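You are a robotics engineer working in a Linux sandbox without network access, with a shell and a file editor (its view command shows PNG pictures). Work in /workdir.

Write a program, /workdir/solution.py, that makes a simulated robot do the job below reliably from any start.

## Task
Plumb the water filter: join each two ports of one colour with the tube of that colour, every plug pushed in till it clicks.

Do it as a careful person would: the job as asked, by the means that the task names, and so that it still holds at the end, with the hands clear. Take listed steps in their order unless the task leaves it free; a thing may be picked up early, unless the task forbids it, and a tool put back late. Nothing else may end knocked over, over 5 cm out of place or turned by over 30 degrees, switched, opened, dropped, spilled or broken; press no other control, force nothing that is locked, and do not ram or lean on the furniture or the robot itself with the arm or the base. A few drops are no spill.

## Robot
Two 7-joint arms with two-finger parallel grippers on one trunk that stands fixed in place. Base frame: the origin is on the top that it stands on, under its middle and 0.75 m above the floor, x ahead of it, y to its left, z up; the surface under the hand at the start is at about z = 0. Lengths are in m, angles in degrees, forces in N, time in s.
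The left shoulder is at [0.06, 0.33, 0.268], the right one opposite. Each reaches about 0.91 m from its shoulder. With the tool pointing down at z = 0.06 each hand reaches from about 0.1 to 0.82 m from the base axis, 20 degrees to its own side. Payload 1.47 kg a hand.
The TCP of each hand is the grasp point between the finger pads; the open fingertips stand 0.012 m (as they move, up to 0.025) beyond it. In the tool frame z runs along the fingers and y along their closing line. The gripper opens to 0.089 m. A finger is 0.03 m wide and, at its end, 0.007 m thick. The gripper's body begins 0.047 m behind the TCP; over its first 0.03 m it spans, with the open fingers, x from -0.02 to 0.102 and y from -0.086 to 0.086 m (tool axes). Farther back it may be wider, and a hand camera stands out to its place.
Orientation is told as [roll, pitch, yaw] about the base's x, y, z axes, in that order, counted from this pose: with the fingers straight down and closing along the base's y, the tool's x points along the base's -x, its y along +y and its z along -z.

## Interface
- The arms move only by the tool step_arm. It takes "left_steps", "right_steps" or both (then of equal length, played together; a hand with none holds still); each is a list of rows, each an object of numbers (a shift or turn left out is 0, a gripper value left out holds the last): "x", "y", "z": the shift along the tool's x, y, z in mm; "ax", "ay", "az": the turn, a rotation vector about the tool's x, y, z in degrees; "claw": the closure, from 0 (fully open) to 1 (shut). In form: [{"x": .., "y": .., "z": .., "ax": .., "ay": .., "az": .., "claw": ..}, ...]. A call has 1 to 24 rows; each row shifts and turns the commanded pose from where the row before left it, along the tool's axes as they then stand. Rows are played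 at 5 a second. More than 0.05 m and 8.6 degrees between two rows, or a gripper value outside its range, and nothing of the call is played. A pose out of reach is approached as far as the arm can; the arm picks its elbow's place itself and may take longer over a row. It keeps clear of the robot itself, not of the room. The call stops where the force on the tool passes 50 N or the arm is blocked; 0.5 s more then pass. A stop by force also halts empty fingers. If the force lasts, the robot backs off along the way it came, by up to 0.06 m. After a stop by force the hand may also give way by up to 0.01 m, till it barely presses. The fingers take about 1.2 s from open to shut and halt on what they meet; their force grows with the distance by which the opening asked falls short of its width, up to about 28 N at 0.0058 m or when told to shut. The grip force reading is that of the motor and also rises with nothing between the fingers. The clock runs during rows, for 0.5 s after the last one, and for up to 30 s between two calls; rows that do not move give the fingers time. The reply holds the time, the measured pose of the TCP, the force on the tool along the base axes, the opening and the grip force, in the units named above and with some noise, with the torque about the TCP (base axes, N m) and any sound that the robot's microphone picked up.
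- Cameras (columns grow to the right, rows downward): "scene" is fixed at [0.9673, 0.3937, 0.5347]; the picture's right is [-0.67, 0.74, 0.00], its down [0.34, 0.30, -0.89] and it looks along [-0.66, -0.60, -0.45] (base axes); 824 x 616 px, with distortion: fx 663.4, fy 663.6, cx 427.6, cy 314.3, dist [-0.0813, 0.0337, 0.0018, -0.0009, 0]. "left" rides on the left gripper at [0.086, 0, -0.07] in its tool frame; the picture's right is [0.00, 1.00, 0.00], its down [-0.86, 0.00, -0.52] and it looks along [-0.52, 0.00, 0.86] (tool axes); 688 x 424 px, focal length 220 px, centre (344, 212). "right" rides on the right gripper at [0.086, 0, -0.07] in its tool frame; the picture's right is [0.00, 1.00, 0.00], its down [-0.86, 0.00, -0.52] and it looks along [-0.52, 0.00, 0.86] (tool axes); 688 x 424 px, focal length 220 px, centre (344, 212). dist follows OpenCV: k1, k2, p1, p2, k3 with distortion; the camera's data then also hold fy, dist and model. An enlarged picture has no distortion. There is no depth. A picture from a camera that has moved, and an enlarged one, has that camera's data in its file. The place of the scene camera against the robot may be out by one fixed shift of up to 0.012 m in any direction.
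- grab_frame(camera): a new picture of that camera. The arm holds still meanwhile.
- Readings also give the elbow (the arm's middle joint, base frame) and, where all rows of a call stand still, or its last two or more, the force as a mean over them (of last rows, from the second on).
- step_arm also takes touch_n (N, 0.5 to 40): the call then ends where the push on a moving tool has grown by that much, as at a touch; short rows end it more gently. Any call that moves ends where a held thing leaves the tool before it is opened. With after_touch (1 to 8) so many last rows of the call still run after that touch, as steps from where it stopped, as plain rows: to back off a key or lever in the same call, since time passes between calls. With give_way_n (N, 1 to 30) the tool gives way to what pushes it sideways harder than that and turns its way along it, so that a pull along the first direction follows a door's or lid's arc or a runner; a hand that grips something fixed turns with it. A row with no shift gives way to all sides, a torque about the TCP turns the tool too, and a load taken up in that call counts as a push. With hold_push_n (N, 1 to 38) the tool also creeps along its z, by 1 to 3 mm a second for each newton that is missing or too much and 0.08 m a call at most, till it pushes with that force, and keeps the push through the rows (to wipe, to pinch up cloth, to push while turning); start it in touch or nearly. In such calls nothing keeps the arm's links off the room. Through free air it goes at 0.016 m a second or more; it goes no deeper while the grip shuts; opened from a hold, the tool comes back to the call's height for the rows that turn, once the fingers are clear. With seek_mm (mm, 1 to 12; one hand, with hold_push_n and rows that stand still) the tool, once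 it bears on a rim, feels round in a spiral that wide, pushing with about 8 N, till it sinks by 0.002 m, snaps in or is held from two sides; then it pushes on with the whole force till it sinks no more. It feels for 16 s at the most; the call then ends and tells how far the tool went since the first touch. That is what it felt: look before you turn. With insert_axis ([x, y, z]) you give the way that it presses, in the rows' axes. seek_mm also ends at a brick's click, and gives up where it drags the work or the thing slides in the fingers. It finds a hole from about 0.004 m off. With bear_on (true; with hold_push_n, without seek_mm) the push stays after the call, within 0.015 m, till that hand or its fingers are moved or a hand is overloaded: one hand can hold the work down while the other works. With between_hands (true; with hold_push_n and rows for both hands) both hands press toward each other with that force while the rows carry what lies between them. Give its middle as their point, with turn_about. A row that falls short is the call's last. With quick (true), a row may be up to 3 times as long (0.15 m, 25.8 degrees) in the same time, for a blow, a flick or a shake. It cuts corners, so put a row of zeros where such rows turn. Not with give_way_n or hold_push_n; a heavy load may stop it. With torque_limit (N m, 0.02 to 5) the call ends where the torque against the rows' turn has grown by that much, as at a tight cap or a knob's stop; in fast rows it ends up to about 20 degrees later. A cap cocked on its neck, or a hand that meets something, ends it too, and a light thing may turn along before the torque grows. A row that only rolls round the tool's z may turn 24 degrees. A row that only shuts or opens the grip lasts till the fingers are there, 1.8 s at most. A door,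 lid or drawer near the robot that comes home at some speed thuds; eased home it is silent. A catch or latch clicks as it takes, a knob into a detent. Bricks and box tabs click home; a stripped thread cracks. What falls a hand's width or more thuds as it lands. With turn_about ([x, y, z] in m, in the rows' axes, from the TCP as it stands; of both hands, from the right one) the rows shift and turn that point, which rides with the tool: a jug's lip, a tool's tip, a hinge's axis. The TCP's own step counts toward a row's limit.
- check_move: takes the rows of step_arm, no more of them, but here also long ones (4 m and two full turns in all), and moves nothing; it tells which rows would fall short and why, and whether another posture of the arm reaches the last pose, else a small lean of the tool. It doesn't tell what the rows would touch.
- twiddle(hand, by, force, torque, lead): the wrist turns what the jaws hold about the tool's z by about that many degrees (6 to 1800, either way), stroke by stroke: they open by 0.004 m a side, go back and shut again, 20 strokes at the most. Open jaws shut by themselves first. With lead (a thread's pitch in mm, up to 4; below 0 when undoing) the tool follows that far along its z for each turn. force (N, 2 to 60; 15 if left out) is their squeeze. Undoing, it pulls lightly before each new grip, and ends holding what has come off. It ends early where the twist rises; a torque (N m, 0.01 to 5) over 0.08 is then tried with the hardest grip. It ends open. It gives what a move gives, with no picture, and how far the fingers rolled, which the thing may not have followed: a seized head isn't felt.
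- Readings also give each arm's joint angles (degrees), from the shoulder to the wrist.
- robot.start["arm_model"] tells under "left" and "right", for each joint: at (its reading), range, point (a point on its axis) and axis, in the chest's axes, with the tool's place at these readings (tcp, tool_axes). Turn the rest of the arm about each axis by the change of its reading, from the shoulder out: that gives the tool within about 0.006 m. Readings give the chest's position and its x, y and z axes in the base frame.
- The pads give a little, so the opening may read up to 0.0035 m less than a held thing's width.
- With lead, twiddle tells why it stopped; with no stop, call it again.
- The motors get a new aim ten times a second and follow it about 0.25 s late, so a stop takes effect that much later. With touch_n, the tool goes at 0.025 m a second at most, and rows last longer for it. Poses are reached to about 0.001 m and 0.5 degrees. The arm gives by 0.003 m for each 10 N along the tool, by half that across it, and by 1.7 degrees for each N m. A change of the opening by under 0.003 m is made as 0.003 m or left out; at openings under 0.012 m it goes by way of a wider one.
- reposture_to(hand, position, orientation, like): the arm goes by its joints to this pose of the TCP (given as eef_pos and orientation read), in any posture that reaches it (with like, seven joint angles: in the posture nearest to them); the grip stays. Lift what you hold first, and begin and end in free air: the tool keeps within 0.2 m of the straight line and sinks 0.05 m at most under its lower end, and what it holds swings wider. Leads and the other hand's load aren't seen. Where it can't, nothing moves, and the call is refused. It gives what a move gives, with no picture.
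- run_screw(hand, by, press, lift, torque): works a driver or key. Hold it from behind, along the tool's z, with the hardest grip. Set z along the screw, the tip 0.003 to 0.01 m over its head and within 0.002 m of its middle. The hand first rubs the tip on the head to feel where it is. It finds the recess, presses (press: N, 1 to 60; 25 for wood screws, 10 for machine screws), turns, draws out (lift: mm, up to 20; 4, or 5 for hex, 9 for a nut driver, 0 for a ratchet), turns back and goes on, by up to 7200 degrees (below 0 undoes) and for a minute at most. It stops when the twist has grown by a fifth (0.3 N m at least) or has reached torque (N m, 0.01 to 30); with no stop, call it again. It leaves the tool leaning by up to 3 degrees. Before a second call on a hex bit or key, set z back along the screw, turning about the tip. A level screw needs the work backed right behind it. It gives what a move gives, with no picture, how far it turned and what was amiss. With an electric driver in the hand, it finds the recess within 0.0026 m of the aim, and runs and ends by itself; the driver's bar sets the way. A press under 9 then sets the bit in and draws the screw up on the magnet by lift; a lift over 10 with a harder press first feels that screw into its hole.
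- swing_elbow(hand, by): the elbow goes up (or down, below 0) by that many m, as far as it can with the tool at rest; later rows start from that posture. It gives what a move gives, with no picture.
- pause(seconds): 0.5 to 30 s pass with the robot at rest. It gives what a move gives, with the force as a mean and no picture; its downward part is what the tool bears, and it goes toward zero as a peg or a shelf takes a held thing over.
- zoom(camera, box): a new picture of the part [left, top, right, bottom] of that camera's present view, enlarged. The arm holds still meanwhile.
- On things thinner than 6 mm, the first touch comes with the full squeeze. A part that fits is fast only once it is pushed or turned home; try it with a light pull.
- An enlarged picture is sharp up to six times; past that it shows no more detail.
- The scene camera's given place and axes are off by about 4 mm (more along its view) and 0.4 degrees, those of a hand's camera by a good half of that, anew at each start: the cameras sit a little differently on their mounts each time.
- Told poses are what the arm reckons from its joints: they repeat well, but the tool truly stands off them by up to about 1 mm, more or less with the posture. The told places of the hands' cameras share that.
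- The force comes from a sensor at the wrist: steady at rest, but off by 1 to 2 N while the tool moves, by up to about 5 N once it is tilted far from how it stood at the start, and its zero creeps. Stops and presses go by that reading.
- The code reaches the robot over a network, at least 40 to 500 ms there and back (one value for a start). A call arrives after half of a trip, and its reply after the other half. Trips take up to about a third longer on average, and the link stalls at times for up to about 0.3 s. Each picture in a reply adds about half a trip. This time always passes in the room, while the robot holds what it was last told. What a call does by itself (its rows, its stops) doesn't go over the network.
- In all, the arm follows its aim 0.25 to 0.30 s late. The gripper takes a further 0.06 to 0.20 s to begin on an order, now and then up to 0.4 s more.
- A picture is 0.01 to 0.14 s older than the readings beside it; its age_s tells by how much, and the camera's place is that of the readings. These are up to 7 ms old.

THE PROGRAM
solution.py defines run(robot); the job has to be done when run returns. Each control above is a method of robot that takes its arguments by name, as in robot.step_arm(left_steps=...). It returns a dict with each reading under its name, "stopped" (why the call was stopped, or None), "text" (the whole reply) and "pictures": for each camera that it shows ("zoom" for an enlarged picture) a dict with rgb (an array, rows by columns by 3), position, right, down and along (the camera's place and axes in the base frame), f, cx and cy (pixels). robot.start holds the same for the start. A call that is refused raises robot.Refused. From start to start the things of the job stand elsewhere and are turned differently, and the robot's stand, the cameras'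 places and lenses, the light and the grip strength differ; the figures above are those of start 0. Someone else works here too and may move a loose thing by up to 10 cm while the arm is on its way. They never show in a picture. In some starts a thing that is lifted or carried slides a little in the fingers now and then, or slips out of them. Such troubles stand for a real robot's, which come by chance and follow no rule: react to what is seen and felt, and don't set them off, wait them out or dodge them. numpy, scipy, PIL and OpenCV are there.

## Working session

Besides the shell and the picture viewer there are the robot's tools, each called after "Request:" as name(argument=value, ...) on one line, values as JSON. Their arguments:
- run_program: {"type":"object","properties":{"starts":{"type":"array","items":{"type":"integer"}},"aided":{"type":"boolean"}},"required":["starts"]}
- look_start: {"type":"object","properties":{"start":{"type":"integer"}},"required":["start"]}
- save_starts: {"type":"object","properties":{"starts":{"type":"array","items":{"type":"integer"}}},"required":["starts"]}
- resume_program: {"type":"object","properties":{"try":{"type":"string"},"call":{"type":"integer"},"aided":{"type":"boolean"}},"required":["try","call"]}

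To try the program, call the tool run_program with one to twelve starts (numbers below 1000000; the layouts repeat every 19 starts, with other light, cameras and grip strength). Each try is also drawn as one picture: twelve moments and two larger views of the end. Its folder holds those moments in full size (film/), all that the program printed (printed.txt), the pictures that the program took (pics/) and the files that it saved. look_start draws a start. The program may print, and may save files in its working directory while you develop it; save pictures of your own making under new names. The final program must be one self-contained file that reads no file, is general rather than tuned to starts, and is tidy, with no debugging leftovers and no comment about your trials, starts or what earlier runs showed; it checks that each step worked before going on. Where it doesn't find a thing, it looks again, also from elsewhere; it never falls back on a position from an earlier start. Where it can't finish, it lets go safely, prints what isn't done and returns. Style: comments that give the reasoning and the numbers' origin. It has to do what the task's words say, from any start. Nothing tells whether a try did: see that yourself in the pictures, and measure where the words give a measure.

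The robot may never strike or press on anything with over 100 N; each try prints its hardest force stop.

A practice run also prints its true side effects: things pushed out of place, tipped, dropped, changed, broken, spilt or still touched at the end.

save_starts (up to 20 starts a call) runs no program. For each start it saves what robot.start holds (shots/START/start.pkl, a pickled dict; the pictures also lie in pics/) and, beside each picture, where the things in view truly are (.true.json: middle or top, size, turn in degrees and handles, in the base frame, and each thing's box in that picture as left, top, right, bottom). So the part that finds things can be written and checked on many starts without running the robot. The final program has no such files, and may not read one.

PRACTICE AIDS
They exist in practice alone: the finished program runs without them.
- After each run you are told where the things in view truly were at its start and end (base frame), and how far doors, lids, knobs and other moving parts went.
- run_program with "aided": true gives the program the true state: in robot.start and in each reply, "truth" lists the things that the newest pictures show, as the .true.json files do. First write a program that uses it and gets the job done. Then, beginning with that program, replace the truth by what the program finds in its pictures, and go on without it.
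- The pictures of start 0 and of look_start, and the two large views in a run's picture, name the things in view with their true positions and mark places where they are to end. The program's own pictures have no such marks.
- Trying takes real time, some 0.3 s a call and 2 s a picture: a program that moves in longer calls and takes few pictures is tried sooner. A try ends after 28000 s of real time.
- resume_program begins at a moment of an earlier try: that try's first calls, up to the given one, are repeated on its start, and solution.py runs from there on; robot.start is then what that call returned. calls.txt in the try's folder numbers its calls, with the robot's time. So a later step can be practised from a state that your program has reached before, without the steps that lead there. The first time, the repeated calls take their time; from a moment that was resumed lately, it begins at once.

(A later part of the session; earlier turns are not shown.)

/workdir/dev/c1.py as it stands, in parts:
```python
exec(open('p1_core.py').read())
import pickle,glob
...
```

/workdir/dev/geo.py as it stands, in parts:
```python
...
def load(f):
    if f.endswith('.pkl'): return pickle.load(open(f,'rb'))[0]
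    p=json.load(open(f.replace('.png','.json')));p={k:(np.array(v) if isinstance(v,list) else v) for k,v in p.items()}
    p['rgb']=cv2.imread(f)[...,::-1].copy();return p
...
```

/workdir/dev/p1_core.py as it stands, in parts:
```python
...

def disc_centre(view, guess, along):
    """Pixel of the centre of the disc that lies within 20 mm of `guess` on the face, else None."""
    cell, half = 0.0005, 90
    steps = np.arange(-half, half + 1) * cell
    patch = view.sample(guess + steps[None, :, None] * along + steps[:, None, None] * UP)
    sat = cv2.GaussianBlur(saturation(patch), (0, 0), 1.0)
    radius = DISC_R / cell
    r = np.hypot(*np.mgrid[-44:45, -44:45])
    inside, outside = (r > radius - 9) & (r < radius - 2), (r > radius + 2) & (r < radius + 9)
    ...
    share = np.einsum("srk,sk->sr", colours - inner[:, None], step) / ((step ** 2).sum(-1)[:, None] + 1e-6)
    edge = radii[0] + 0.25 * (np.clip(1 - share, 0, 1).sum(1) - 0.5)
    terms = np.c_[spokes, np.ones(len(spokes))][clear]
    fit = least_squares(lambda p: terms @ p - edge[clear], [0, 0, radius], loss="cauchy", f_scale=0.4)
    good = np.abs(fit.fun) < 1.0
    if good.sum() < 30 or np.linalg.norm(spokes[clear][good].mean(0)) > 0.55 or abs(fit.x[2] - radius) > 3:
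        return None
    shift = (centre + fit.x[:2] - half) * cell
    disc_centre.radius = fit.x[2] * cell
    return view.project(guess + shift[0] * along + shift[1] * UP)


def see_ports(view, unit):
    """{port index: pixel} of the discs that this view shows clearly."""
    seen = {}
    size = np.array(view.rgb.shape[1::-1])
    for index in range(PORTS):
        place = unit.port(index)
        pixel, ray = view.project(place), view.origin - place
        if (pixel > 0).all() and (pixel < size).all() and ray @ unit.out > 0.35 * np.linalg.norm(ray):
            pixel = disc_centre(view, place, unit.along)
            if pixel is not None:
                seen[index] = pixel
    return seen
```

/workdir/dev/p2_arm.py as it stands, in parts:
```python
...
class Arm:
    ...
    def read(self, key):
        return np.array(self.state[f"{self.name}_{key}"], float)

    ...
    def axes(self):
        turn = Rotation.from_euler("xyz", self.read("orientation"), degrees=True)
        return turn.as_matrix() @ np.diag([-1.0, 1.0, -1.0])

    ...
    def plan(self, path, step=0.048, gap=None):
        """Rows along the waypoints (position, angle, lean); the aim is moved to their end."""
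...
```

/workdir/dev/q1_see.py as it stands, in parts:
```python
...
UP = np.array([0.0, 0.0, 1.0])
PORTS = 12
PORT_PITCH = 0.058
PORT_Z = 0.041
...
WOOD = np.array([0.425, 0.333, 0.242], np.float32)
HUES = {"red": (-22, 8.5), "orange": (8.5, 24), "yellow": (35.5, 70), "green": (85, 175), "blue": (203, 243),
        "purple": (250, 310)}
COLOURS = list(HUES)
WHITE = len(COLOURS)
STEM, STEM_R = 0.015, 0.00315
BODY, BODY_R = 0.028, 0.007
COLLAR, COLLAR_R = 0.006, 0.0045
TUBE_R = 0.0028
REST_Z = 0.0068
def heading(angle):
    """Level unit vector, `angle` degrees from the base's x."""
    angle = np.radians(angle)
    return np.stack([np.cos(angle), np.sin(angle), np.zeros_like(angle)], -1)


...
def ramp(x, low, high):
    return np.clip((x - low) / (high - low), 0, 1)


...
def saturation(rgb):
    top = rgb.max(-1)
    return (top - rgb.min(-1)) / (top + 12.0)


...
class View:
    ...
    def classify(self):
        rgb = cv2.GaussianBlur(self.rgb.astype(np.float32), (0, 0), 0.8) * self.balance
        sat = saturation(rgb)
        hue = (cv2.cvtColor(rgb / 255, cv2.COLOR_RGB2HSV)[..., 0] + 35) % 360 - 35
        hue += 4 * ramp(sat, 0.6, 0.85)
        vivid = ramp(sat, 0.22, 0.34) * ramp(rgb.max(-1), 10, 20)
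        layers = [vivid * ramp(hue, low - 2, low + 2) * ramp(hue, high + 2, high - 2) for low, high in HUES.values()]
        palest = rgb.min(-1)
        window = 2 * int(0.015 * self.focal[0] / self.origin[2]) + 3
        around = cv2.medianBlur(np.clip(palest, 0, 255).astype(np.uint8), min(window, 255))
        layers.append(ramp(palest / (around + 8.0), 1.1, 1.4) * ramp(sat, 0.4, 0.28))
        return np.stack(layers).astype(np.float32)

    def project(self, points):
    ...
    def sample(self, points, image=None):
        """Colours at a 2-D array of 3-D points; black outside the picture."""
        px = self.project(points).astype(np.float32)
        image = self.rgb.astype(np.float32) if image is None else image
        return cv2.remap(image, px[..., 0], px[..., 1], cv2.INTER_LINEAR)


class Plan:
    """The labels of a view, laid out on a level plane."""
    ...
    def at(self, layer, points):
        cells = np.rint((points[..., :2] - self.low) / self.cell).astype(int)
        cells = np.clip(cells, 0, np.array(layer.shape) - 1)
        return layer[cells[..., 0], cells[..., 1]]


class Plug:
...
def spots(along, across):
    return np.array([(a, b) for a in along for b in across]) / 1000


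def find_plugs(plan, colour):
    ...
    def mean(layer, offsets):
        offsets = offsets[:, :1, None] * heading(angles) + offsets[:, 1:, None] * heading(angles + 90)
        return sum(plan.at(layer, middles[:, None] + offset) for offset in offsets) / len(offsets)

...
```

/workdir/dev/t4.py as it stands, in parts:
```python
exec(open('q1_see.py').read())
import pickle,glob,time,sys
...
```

View /tmp/l0.png

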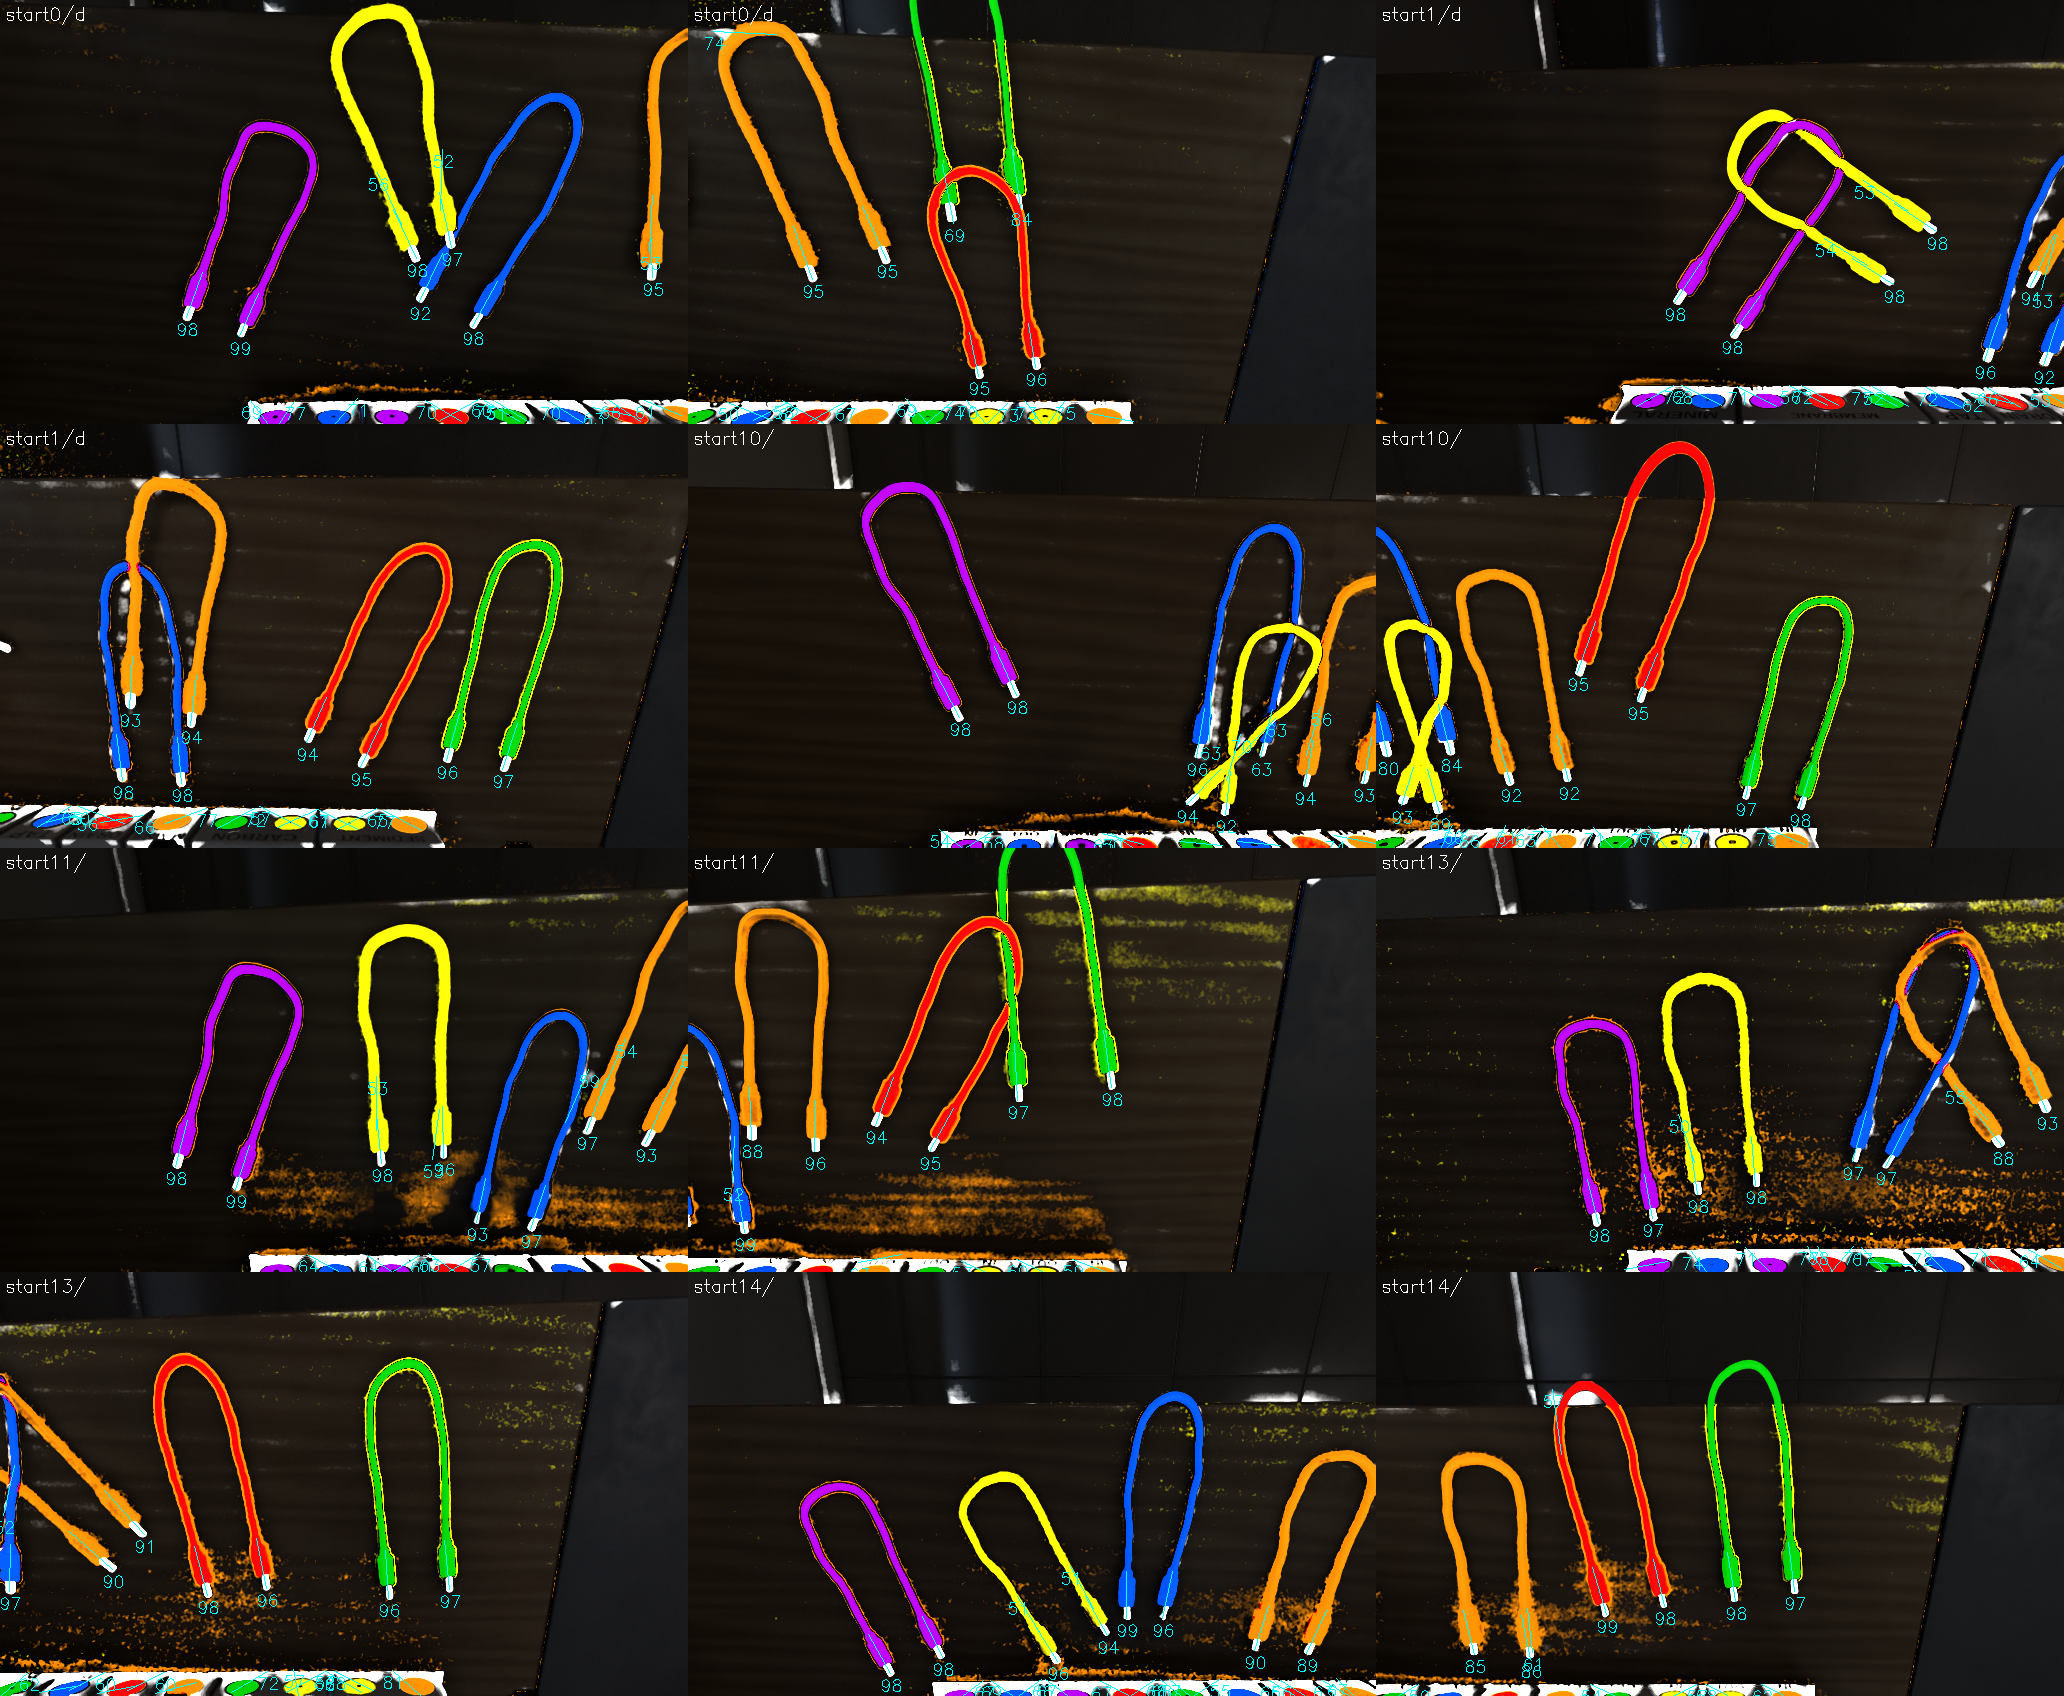

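```bash
cd /workdir/dev; python3 - <<'E'
s=open('q1_see.py').read()
s=s.replace('''HUES = {"red": (-22, 8.5), "orange": (8.5, 24), "yellow": (35.5, 70),''','''HUES = {"red": (-22, 8.5), "orange": (8.5, 30), "yellow": (30, 70),''')
s=s.replace('''        hue += 4 * ramp(sat, 0.6, 0.85)
        vivid = ramp(sat, 0.22, 0.34) * ramp(rgb.max(-1), 10, 20)
''','''        hue += 3 * ramp(sat, 0.6, 0.85)
        tint = (hue - 30) * sat
        vivid = ramp(sat, 0.22, 0.34) * ramp(rgb.max(-1), 10, 20) * (ramp(tint, -4, -6.5) + ramp(tint, 3, 5.5))
''')
s+='''

def coverage(view, plug, part, pixels, soft):
    start, end, radius = part
    side = heading(plug.angle + 90)
    ring = radius * heading(np.arange(0.0, 360, 22.5))[:, :2] @ np.array([side, np.cross(plug.back, side)])
    corners = view.project(np.concatenate([plug.middle + plug.back * station + ring for station in (start, end)]))
    hull = corners[cv2.convexHull(corners.astype(np.float32), returnPoints=False)[:, 0]]
    edges = np.roll(hull, -1, 0) - hull
    normals = edges[:, ::-1] * [1, -1] / np.linalg.norm(edges, axis=1, keepdims=True)
    return ramp(((hull * normals).sum(1) - pixels @ normals.T).min(1), -soft, soft)


PARTS = ((-BODY / 2 - STEM, -BODY / 2, STEM_R), (-BODY / 2, BODY / 2, BODY_R),
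         (BODY / 2, BODY / 2 + COLLAR, COLLAR_R), (BODY / 2, BODY / 2 + 0.03, TUBE_R))


def fit_plug(views, guess, prior):
    def build(p):
        return Plug(guess.colour, guess.middle + p[:3] / 1000, guess.angle + p[3], guess.pitch + p[4])

    def residuals(p):
        plug, parts = build(p), [np.ravel(prior(build(p)))]
        for view, pixels, soft, paint, white, weight in samples:
            stem, *rest = (coverage(view, plug, part, pixels, soft) for part in PARTS)
            painted = np.max(rest, 0)
            parts += [(painted - paint) * weight, (stem * (1 - painted) - white) * weight]
        return np.concatenate(parts)

    p = np.zeros(5)
    for blur in (0.0015, 0.0005):
        plug, samples = build(p), []
        for view in views:
            scale = view.focal[0] / ((plug.middle - view.origin) @ view.axes[:, 2])
            reach = np.arange(-0.045, 0.045, blur) * scale
            pixels = (view.project(plug.middle) + np.stack(np.meshgrid(reach, reach), -1)).reshape(-1, 2)
            near = np.max([coverage(view, plug, part, pixels, 4 * blur * scale) for part in PARTS[:3]], 0) > 0
            pixels = pixels[near & (pixels > 0).all(1) & (pixels < np.array(view.rgb.shape[1::-1]) - 1).all(1)]
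            column, row = np.rint(pixels).astype(int).T
            paint, white = view.labels[guess.colour], view.labels[WHITE]
            known = 1 - np.clip(view.labels[:WHITE].sum(0) - paint, 0, 1)
            paint, white, known = (cv2.GaussianBlur(layer, (0, 0), blur * scale * 0.7)[row, column]
                                   for layer in (paint, white, known))
            samples.append((view, np.rint(pixels), 1.3 * blur * scale, paint, white, known * blur / 0.001))
        p = least_squares(residuals, p, diff_step=None, x_scale=[1, 1, 1, 3, 3], ftol=1e-3, xtol=1e-3, max_nfev=25).x
    plug = build(p)
    matches = []
    for view, pixels, soft, paint, white, weight in samples:
        stem, body = (coverage(view, plug, part, pixels, soft) for part in PARTS[:2])
        matches.append([body @ paint / (body.sum() + 1), (stem * (1 - body)) @ white / (stem @ (1 - body) + 1)])
    plug.seen = np.min(matches, 0)
    return plug


class Filter:
    def __init__(self, x, y, angle, z=PORT_Z):
        self.middle, self.angle = np.array([x, y, z]), angle
        self.out, self.along = heading(angle), heading(angle + 90)

    def port(self, index):
        return self.middle + (np.asarray(index)[..., None] - (PORTS - 1) / 2) * PORT_PITCH * self.along

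    def place(self, out, along, z):
        return (self.middle + out * self.out + along * self.along) * [1, 1, 0] + z * UP

    def local(self, point):
        return (point - self.middle) @ self.out, (point - self.middle) @ self.along


def match_filter(views, colours=None):
    plans = [Plan(view, PORT_Z, (0.0, -0.8), (0.7, 0.8), 0.002) for view in views]
    layers = np.max([plan.layers[:WHITE] for plan in plans], 0)
    layers = np.array([cv2.GaussianBlur(layer, (0, 0), 3) for layer in layers])
    anything = layers.sum(0)
    middles = plans[0].points[75:250:2, 225:575:2]
    best = 0.0, None
    for angle in np.arange(-30, 30.1, 1.0):
        row = Filter(0, 0, angle)
        score = sum(plans[0].at(anything if colours is None else layers[colours[i]], middles + row.port(i))
                    - 0.5 * plans[0].at(anything, middles + row.port(i + 0.5)) for i in range(PORTS)) / PORTS
        if score.max() > best[0]:
            best = score.max(), Filter(*middles[np.unravel_index(score.argmax(), score.shape)][:2], angle)
    match_filter.score = best[0]
    return best[1] if best[0] > 0.3 else None


def disc_colours(view, unit):
    ring = 0.011 * heading(np.arange(0.0, 360, 30))[:, :2] @ np.array([unit.along, UP])
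    points = unit.port(np.arange(PORTS))[:, None] + ring
    return np.array([view.sample(points, layer).mean(1) for layer in view.labels[:WHITE]]).T


def read_colours(views, unit):
    votes = sum(disc_colours(view, unit) for view in views)
    _, slots = linear_sum_assignment(-np.repeat(votes, 2, axis=1))
    read_colours.v = votes[np.arange(PORTS), slots // 2]
    return slots // 2
'''
p=open('p1_core.py').read()
i=p.index('def disc_centre');j=p.index('def see_ports')
s+='\n\n'+p[i:j].replace('    disc_centre.radius = fit.x[2] * cell\n','')+'''def see_ports(view, unit, colours):
    """{port index: pixel} of the discs that this view shows clearly, in their own colours."""
    seen = {}
    shares = disc_colours(view, unit)
    for index in range(PORTS):
        place = unit.port(index)
        ray = view.origin - place
        if shares[index, colours[index]] > 0.25 and ray @ unit.out > 0.35 * np.linalg.norm(ray):
            pixel = disc_centre(view, place, unit.along)
            if pixel is not None:
                seen[index] = pixel
    return seen


def disc_errors(view, unit, seen):
    """How far, in mm across the line of sight, each seen disc is from where `unit` has it."""
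    places = unit.port(list(seen))
    depth = (places - view.origin) @ view.axes[:, 2]
    return ((view.project(places) - list(seen.values())) / view.focal * depth[:, None]).ravel() * 1000
'''
open('q1_see.py','w').write(s)
E
cat > t5.py <<'E'
exec(open('q1_see.py').read())
import pickle,glob,time,sys
np.set_printoptions(precision=2,suppress=True,linewidth=200)
for st in range(19):
    s=pickle.load(open(f'../shots/{st}/start.pkl','rb'));t0=time.time()
    v=View(s['pictures']['scene']);u=match_filter([v])
    o=f'{st} {match_filter.score:.2f} {u.middle[:2]*1000} {u.angle} '+''.join(COLOURS[c][0] for c in read_colours([v],u))+f' {read_colours.v.min():.2f} {time.time()-t0:.1f}'
    fs=sorted(glob.glob(f'../runs/009_start{st}/d*over.pkl'))
    if fs:
        vs=[View(pickle.load(open(f,'rb'))['pic']) for f in fs]
        u=match_filter(vs);c=read_colours(vs,u)
        o+=f' | {match_filter.score:.2f} {u.middle[:2]*1000} {u.angle} '+''.join(COLOURS[c][0] for c in c)+f' {read_colours.v.min():.2f} {[list(see_ports(v,u,c)) for v in vs]}'
    print(o)
E
python3 t5.py; python3 t4.py
```

```text
0 0.81 [ 302. -186.] 3.0 oyygorbgrpbp 0.49 1.2 | 0.73 [ 314. -182.] 2.0 oyygorbgrpbp 0.70 [[4, 5, 6, 7, 8, 9, 10, 11], [0, 1, 2, 3, 4, 5, 6, 7]]
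1 0.95 [294.  46.] -1.0 oyygorbgrpbp 0.56 1.1 | 0.69 [302.  50.] -1.0 oyygorbgrpbp 0.91 [[5, 6, 7, 8, 9, 10, 11], [0, 1, 2, 4, 5, 6]]
2 0.92 [306.  78.] 2.0 oyygorbgrpbp 0.73 1.0 | 0.76 [306.  78.] 2.0 oyygorbgrpbp 1.09 [[2, 3, 4, 5, 6, 7, 8, 9, 10, 11], [0, 1, 2, 3, 5, 6, 7, 8, 9]]
3 0.94 [298. -50.] 1.0 oyygorbgrpbp 0.66 1.0
4 0.87 [286.  78.] 1.0 oyygorbgrpbp 0.65 1.0
5 0.89 [290.  62.] -4.0 oyygorbgrpbp 1.00 1.0
6 0.95 [282.  90.] -4.0 oyygorbgrpbp 0.59 0.9 | 0.71 [282.  94.] -4.0 oyygorbgrpbp 0.53 [[4, 5, 8], [0, 1, 2, 3, 4, 5, 7]]
7 0.88 [306.  94.] -1.0 oyygorbgrpbp 0.59 1.0 | 0.72 [322.  82.] 0.0 oyygorbgrpbp 0.68 [[4, 6, 7, 8, 9, 10, 11], [0, 1, 2, 3, 4, 5, 7, 8]]
8 0.83 [318.  74.] -1.0 oyygorbgrpbp 0.43 1.0
9 0.90 [310. -82.] -3.0 oyygorbgrpbp 0.55 0.9
10 0.77 [282. -58.] 0.0 oyygorbgrpbp 0.75 0.9 | 0.72 [286. -58.] 1.0 oyygorbgrpbp 0.49 [[4, 5, 7, 8], [0, 1, 2, 3, 4, 5, 6, 7, 8]]
11 0.83 [322. -70.] -2.0 oyygorbgrpbp 0.94 1.0 | 0.58 [318. -74.] -2.0 oyygorbgrpbp 0.03 [[4, 5, 6, 8, 9, 10, 11], [0, 1, 2, 3, 4, 5, 6, 8]]
12 0.89 [302.  58.] -3.0 oyygorbgrpbp 0.83 0.9
13 0.89 [290.  62.] -1.0 oyygorbgrpbp 0.51 0.9 | 0.67 [278.  62.] -1.0 oyygorbgrpbp 0.27 [[3, 4, 5, 6, 8, 9, 10, 11], [0, 1, 2, 3, 4, 5, 6]]
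14 0.91 [342.  66.] -1.0 oyygorbgrpbp 0.50 0.9 | 0.74 [322.  66.] 0.0 oyygorbgrpbp 0.89 [[3, 4, 5, 6, 8, 9, 10, 11], [0, 1, 2, 3, 4, 5, 6, 7, 8]]
15 0.93 [ 270. -126.] 3.0 oyygorbgrpbp 0.65 0.9
16 0.91 [318.  94.] 4.0 oyygorbgrpbp 0.60 0.9 | 0.77 [314.  90.] 5.0 oyygorbgrpbp 0.72 [[3, 4, 5, 6, 7, 8, 9, 10, 11], [0, 1, 2, 3, 4, 5, 6, 7]]
17 0.93 [306.  58.] -4.0 oyygorbgrpbp 0.50 1.0 | 0.68 [306.  58.] -4.0 oyygorbgrpbp 0.70 [[4, 7, 8, 9, 11], [0, 1, 2, 3, 4, 5]]
18 0.88 [266. -14.] 3.0 oyygorbgrpbp 0.41 1.1 | 0.73 [286.  -2.] 1.0 oyygorbgrpbp 0.48 [[4, 5, 6, 7, 8], [0, 1, 2, 3, 4, 5]]
0.4554877281188965
```

View /tmp/l1.png

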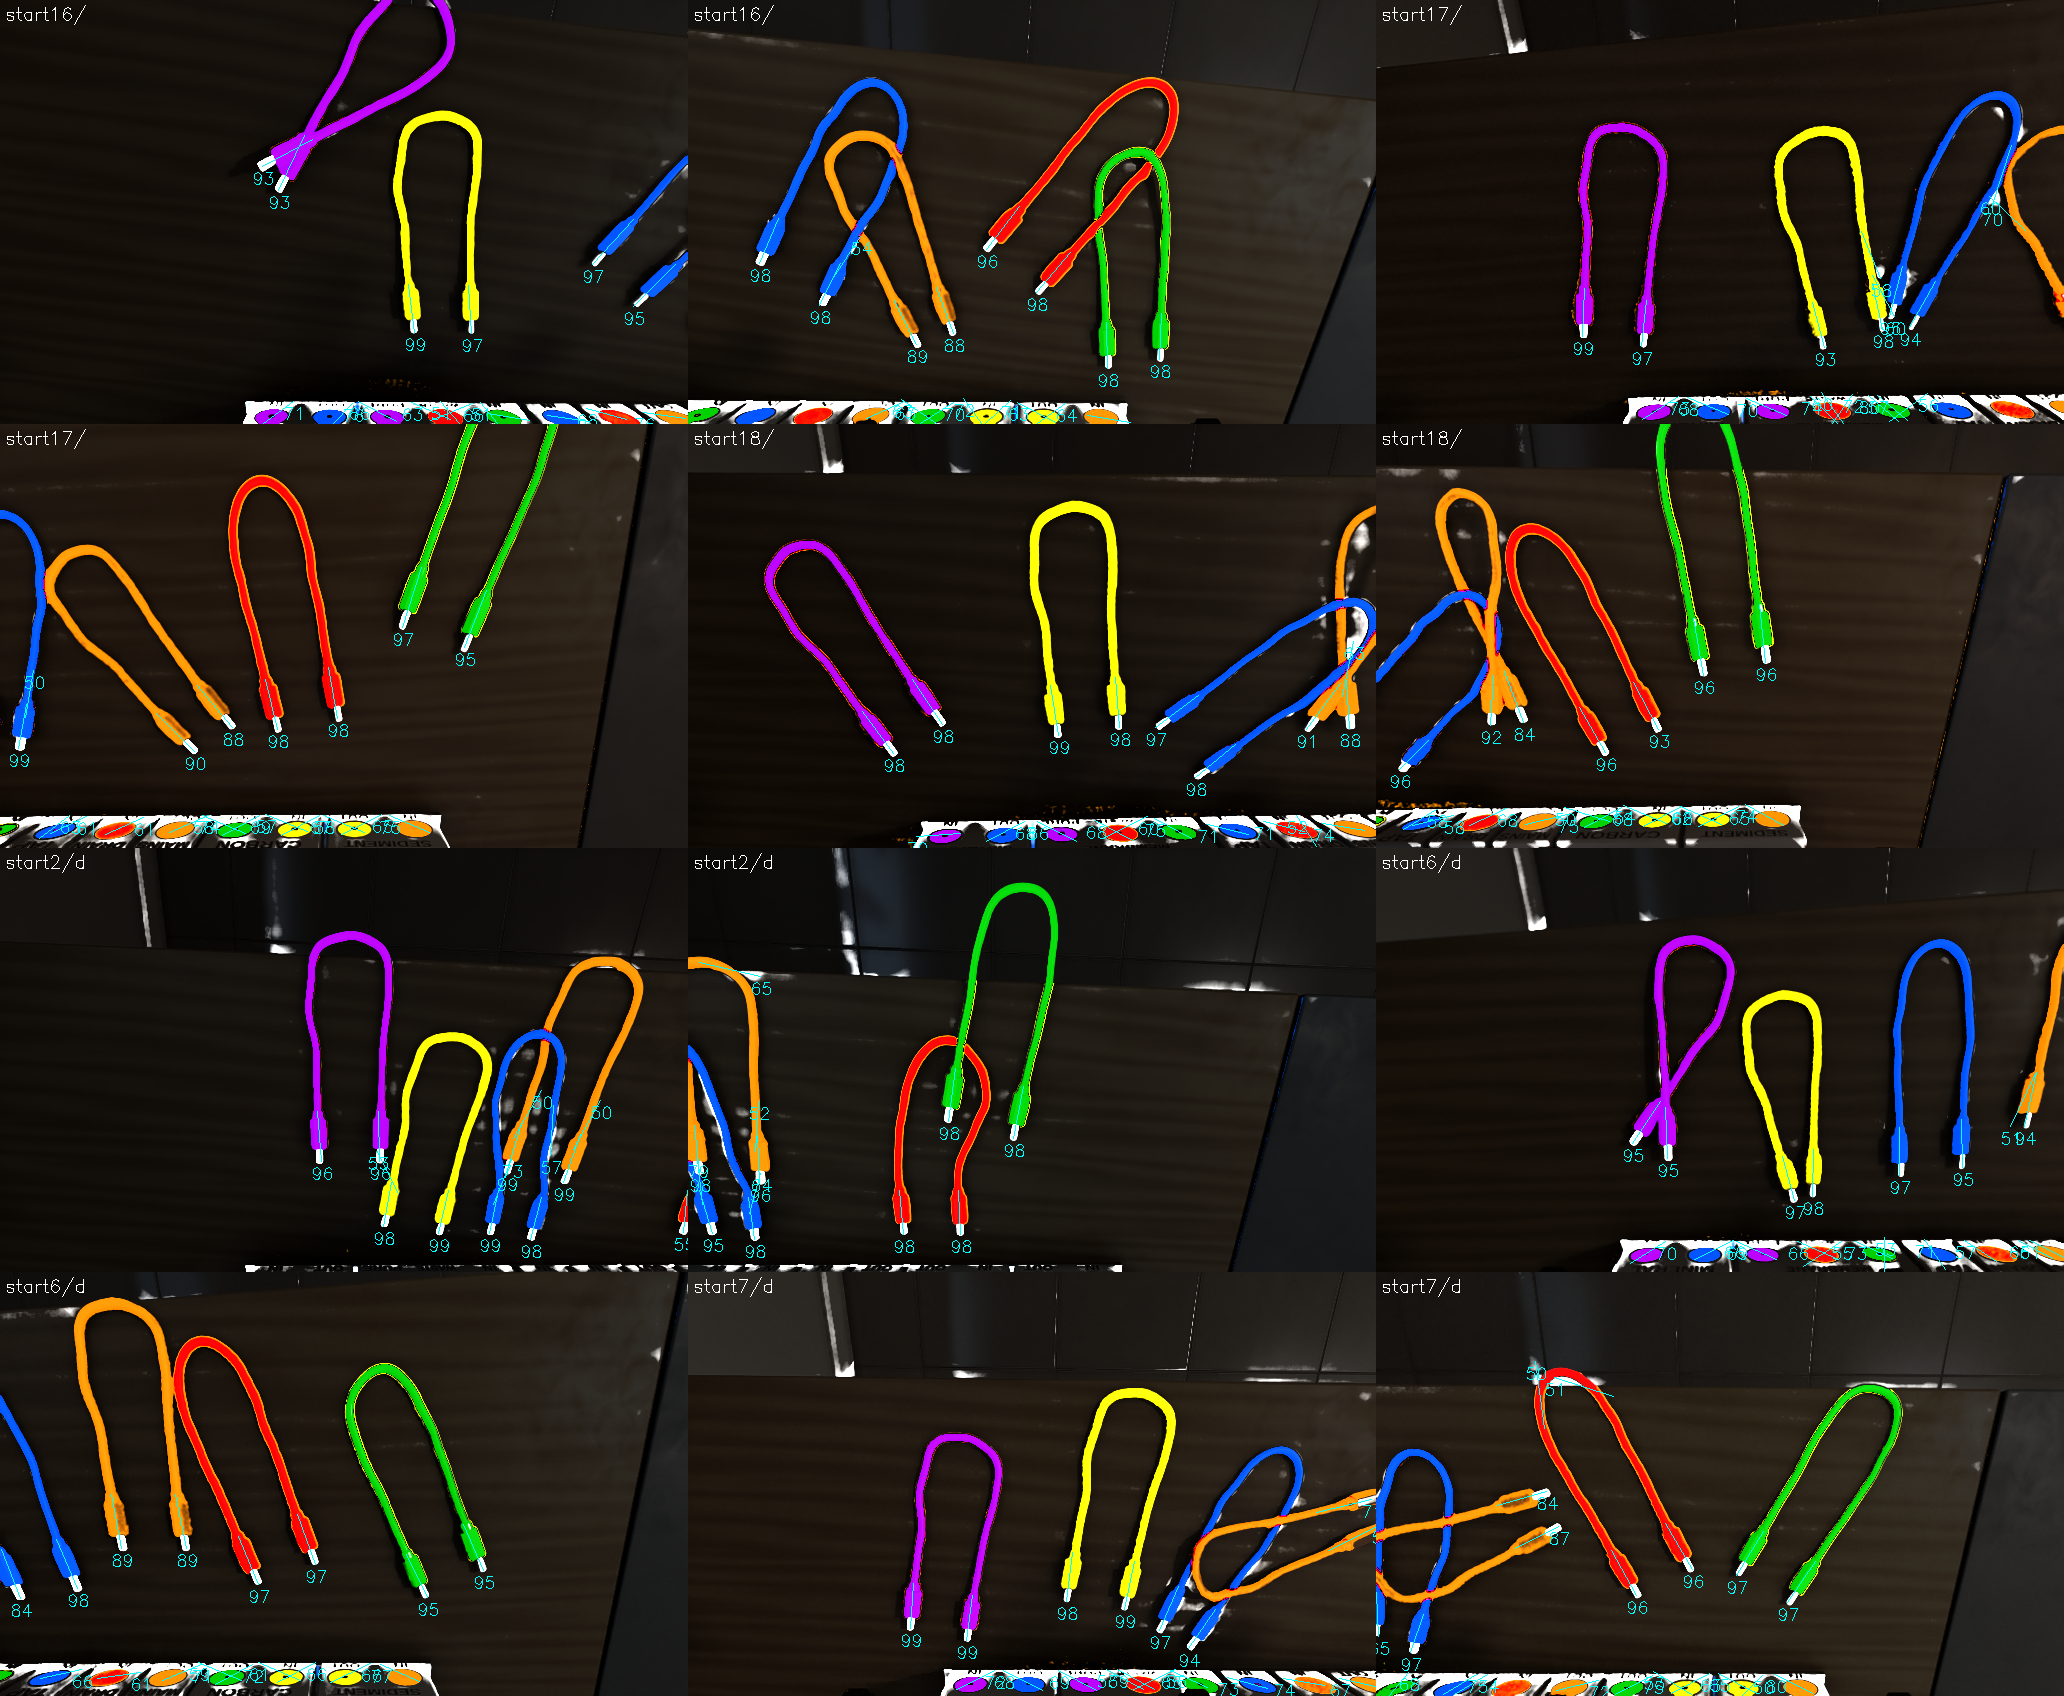

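```bash
cd /workdir/dev; cat > c2.py <<'E'
exec(open('q1_see.py').read())
import pickle,glob
np.set_printoptions(precision=1,suppress=True,linewidth=200)
S={k:[] for k in ['red','orange','yellow','wood']}
bal={}
for f in sorted(glob.glob('../runs/009_start*/d*.pkl')):
    if not('over2' in f or 'close' in f): continue
    d=pickle.load(open(f,'rb'));key=(f.split('/')[2],d['hand'])
    if 'over2' in f: v=View(d['pic']);bal[key]=v.balance
    else: v=View(d['pic'],balance=bal[key])
    im=cv2.GaussianBlur(v.rgb.astype(np.float32),(0,0),.8)*v.balance
    o=v.origin
    plan=Plan(v,REST_Z,(max(o[0]-.2,.33),o[1]-.25),(o[0]+.1,o[1]+.25))
    for c in range(3):
        for p in find_plugs(plan,c):
            if p.score<.8: continue
            off=spots(range(-10,11,2),range(-4,5));P=p.middle+off[:,:1]*p.back+off[:,1:]*heading(p.angle+90)
            S[COLOURS[c]].append(v.sample(P[None],im)[0])
            off=spots(range(-10,11,2),[-20,-16,-13,13,16,20]);P=p.middle+off[:,:1]*p.back+off[:,1:]*heading(p.angle+90)
            S['wood'].append(v.sample(P[None],im)[0])
for k in S:
    p=np.concatenate(S[k]);h=(cv2.cvtColor(p[None]/255,cv2.COLOR_RGB2HSV)[0,:,0]+35)%360-35;val=p.max(1);s=saturation(p)
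    print(k)
    for lo in range(20,260,30):
        m=(val>=lo)&(val<lo+30)&(s>.25)
        if m.sum()>30: print('  ',lo,m.sum(),np.percentile(h[m],[3,20,50,80,97]),np.percentile(s[m]*100,[3,20,50,80,97]))
E
python3 c2.py
```

```text
red
   50 406 [-1.8  0.3  1.2  1.9  3.1] [72.3 76.3 78.  79.4 81.3]
   80 592 [-10.3  -2.1   0.7   1.8   4.5] [48.8 64.  75.9 79.9 82.5]
   110 1464 [-19.3  -7.6  -1.7   0.4   2.6] [37.7 52.8 66.2 74.8 83.9]
   140 3502 [-9.8 -7.  -2.   0.3  2.4] [46.7 55.6 65.9 73.3 81.3]
   170 1227 [-8.4 -6.  -1.7  0.9  3.3] [45.5 58.9 67.1 74.1 81.1]
   200 163 [-8.3 -3.4  1.3  2.9  4.3] [45.4 61.7 66.7 76.2 79. ]
   230 70 [-3.9 -3.5 -2.8  3.2  4.9] [60.6 61.3 62.8 76.1 77.7]
orange
   50 141 [13.6 14.5 15.2 16.5 17.1] [71.5 76.3 79.  80.9 83. ]
   80 477 [12.  15.1 16.5 18.1 19. ] [59.8 75.2 81.  83.  84.1]
   110 477 [ 3.9 13.7 16.8 18.2 19.2] [37.6 57.  76.1 82.7 86.6]
   140 1076 [ 9.7 13.1 15.9 18.2 19.7] [43.6 55.2 69.  81.1 84. ]
   170 3137 [ 9.8 14.1 17.  19.  20.7] [44.5 51.5 65.3 76.2 82.4]
   200 1031 [13.9 14.9 18.5 20.7 21.7] [42.7 55.7 68.3 73.6 78.3]
   230 195 [16.5 19.4 20.5 21.2 21.6] [61.7 66.6 72.8 75.3 77.2]
yellow
   50 542 [36.7 38.1 39.1 41.5 42.7] [51.7 70.3 76.1 79.3 80.8]
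   80 696 [35.8 38.3 40.1 43.4 44.9] [49.4 59.5 70.9 79.2 82.2]
   110 970 [37.9 38.8 40.3 43.4 45.4] [50.4 59.3 67.8 77.2 80.6]
   140 2115 [38.6 41.1 42.5 44.3 47.3] [39.1 48.6 60.6 71.5 78.7]
   170 1505 [41.7 43.  43.7 45.9 47.7] [33.1 42.7 59.6 69.6 75.4]
   200 561 [44.7 45.4 46.4 48.1 49.4] [44.6 54.5 61.3 67.9 71.5]
   230 43 [46.4 46.8 47.  47.3 47.6] [67.5 70.5 71.  71.4 71.7]
wood
   20 764 [ 19.6  24.5  28.6  32.2 230.6] [25.6 27.9 33.1 43.6 65.3]
   50 1886 [ 21.8  25.   27.8  30.6 123.2] [25.7 29.2 34.5 41.5 60.9]
   80 3312 [ 23.4  25.9  27.7  29.3 222.6] [26.4 31.3 37.3 41.7 64.6]
   110 2629 [ 23.4  26.1  27.9  29.3 222.5] [26.3 30.7 37.1 41.9 67. ]
   140 752 [15.9 27.1 28.4 29.6 31.9] [27.3 33.2 39.3 43.2 72.2]
   170 173 [ 16.6  23.1  28.5  30.8 220.5] [27.7 33.1 39.2 72.8 78.6]
   200 67 [ 16.7  17.5  20.4  30.4 220.2] [27.5 38.1 64.3 69.3 79.8]
```

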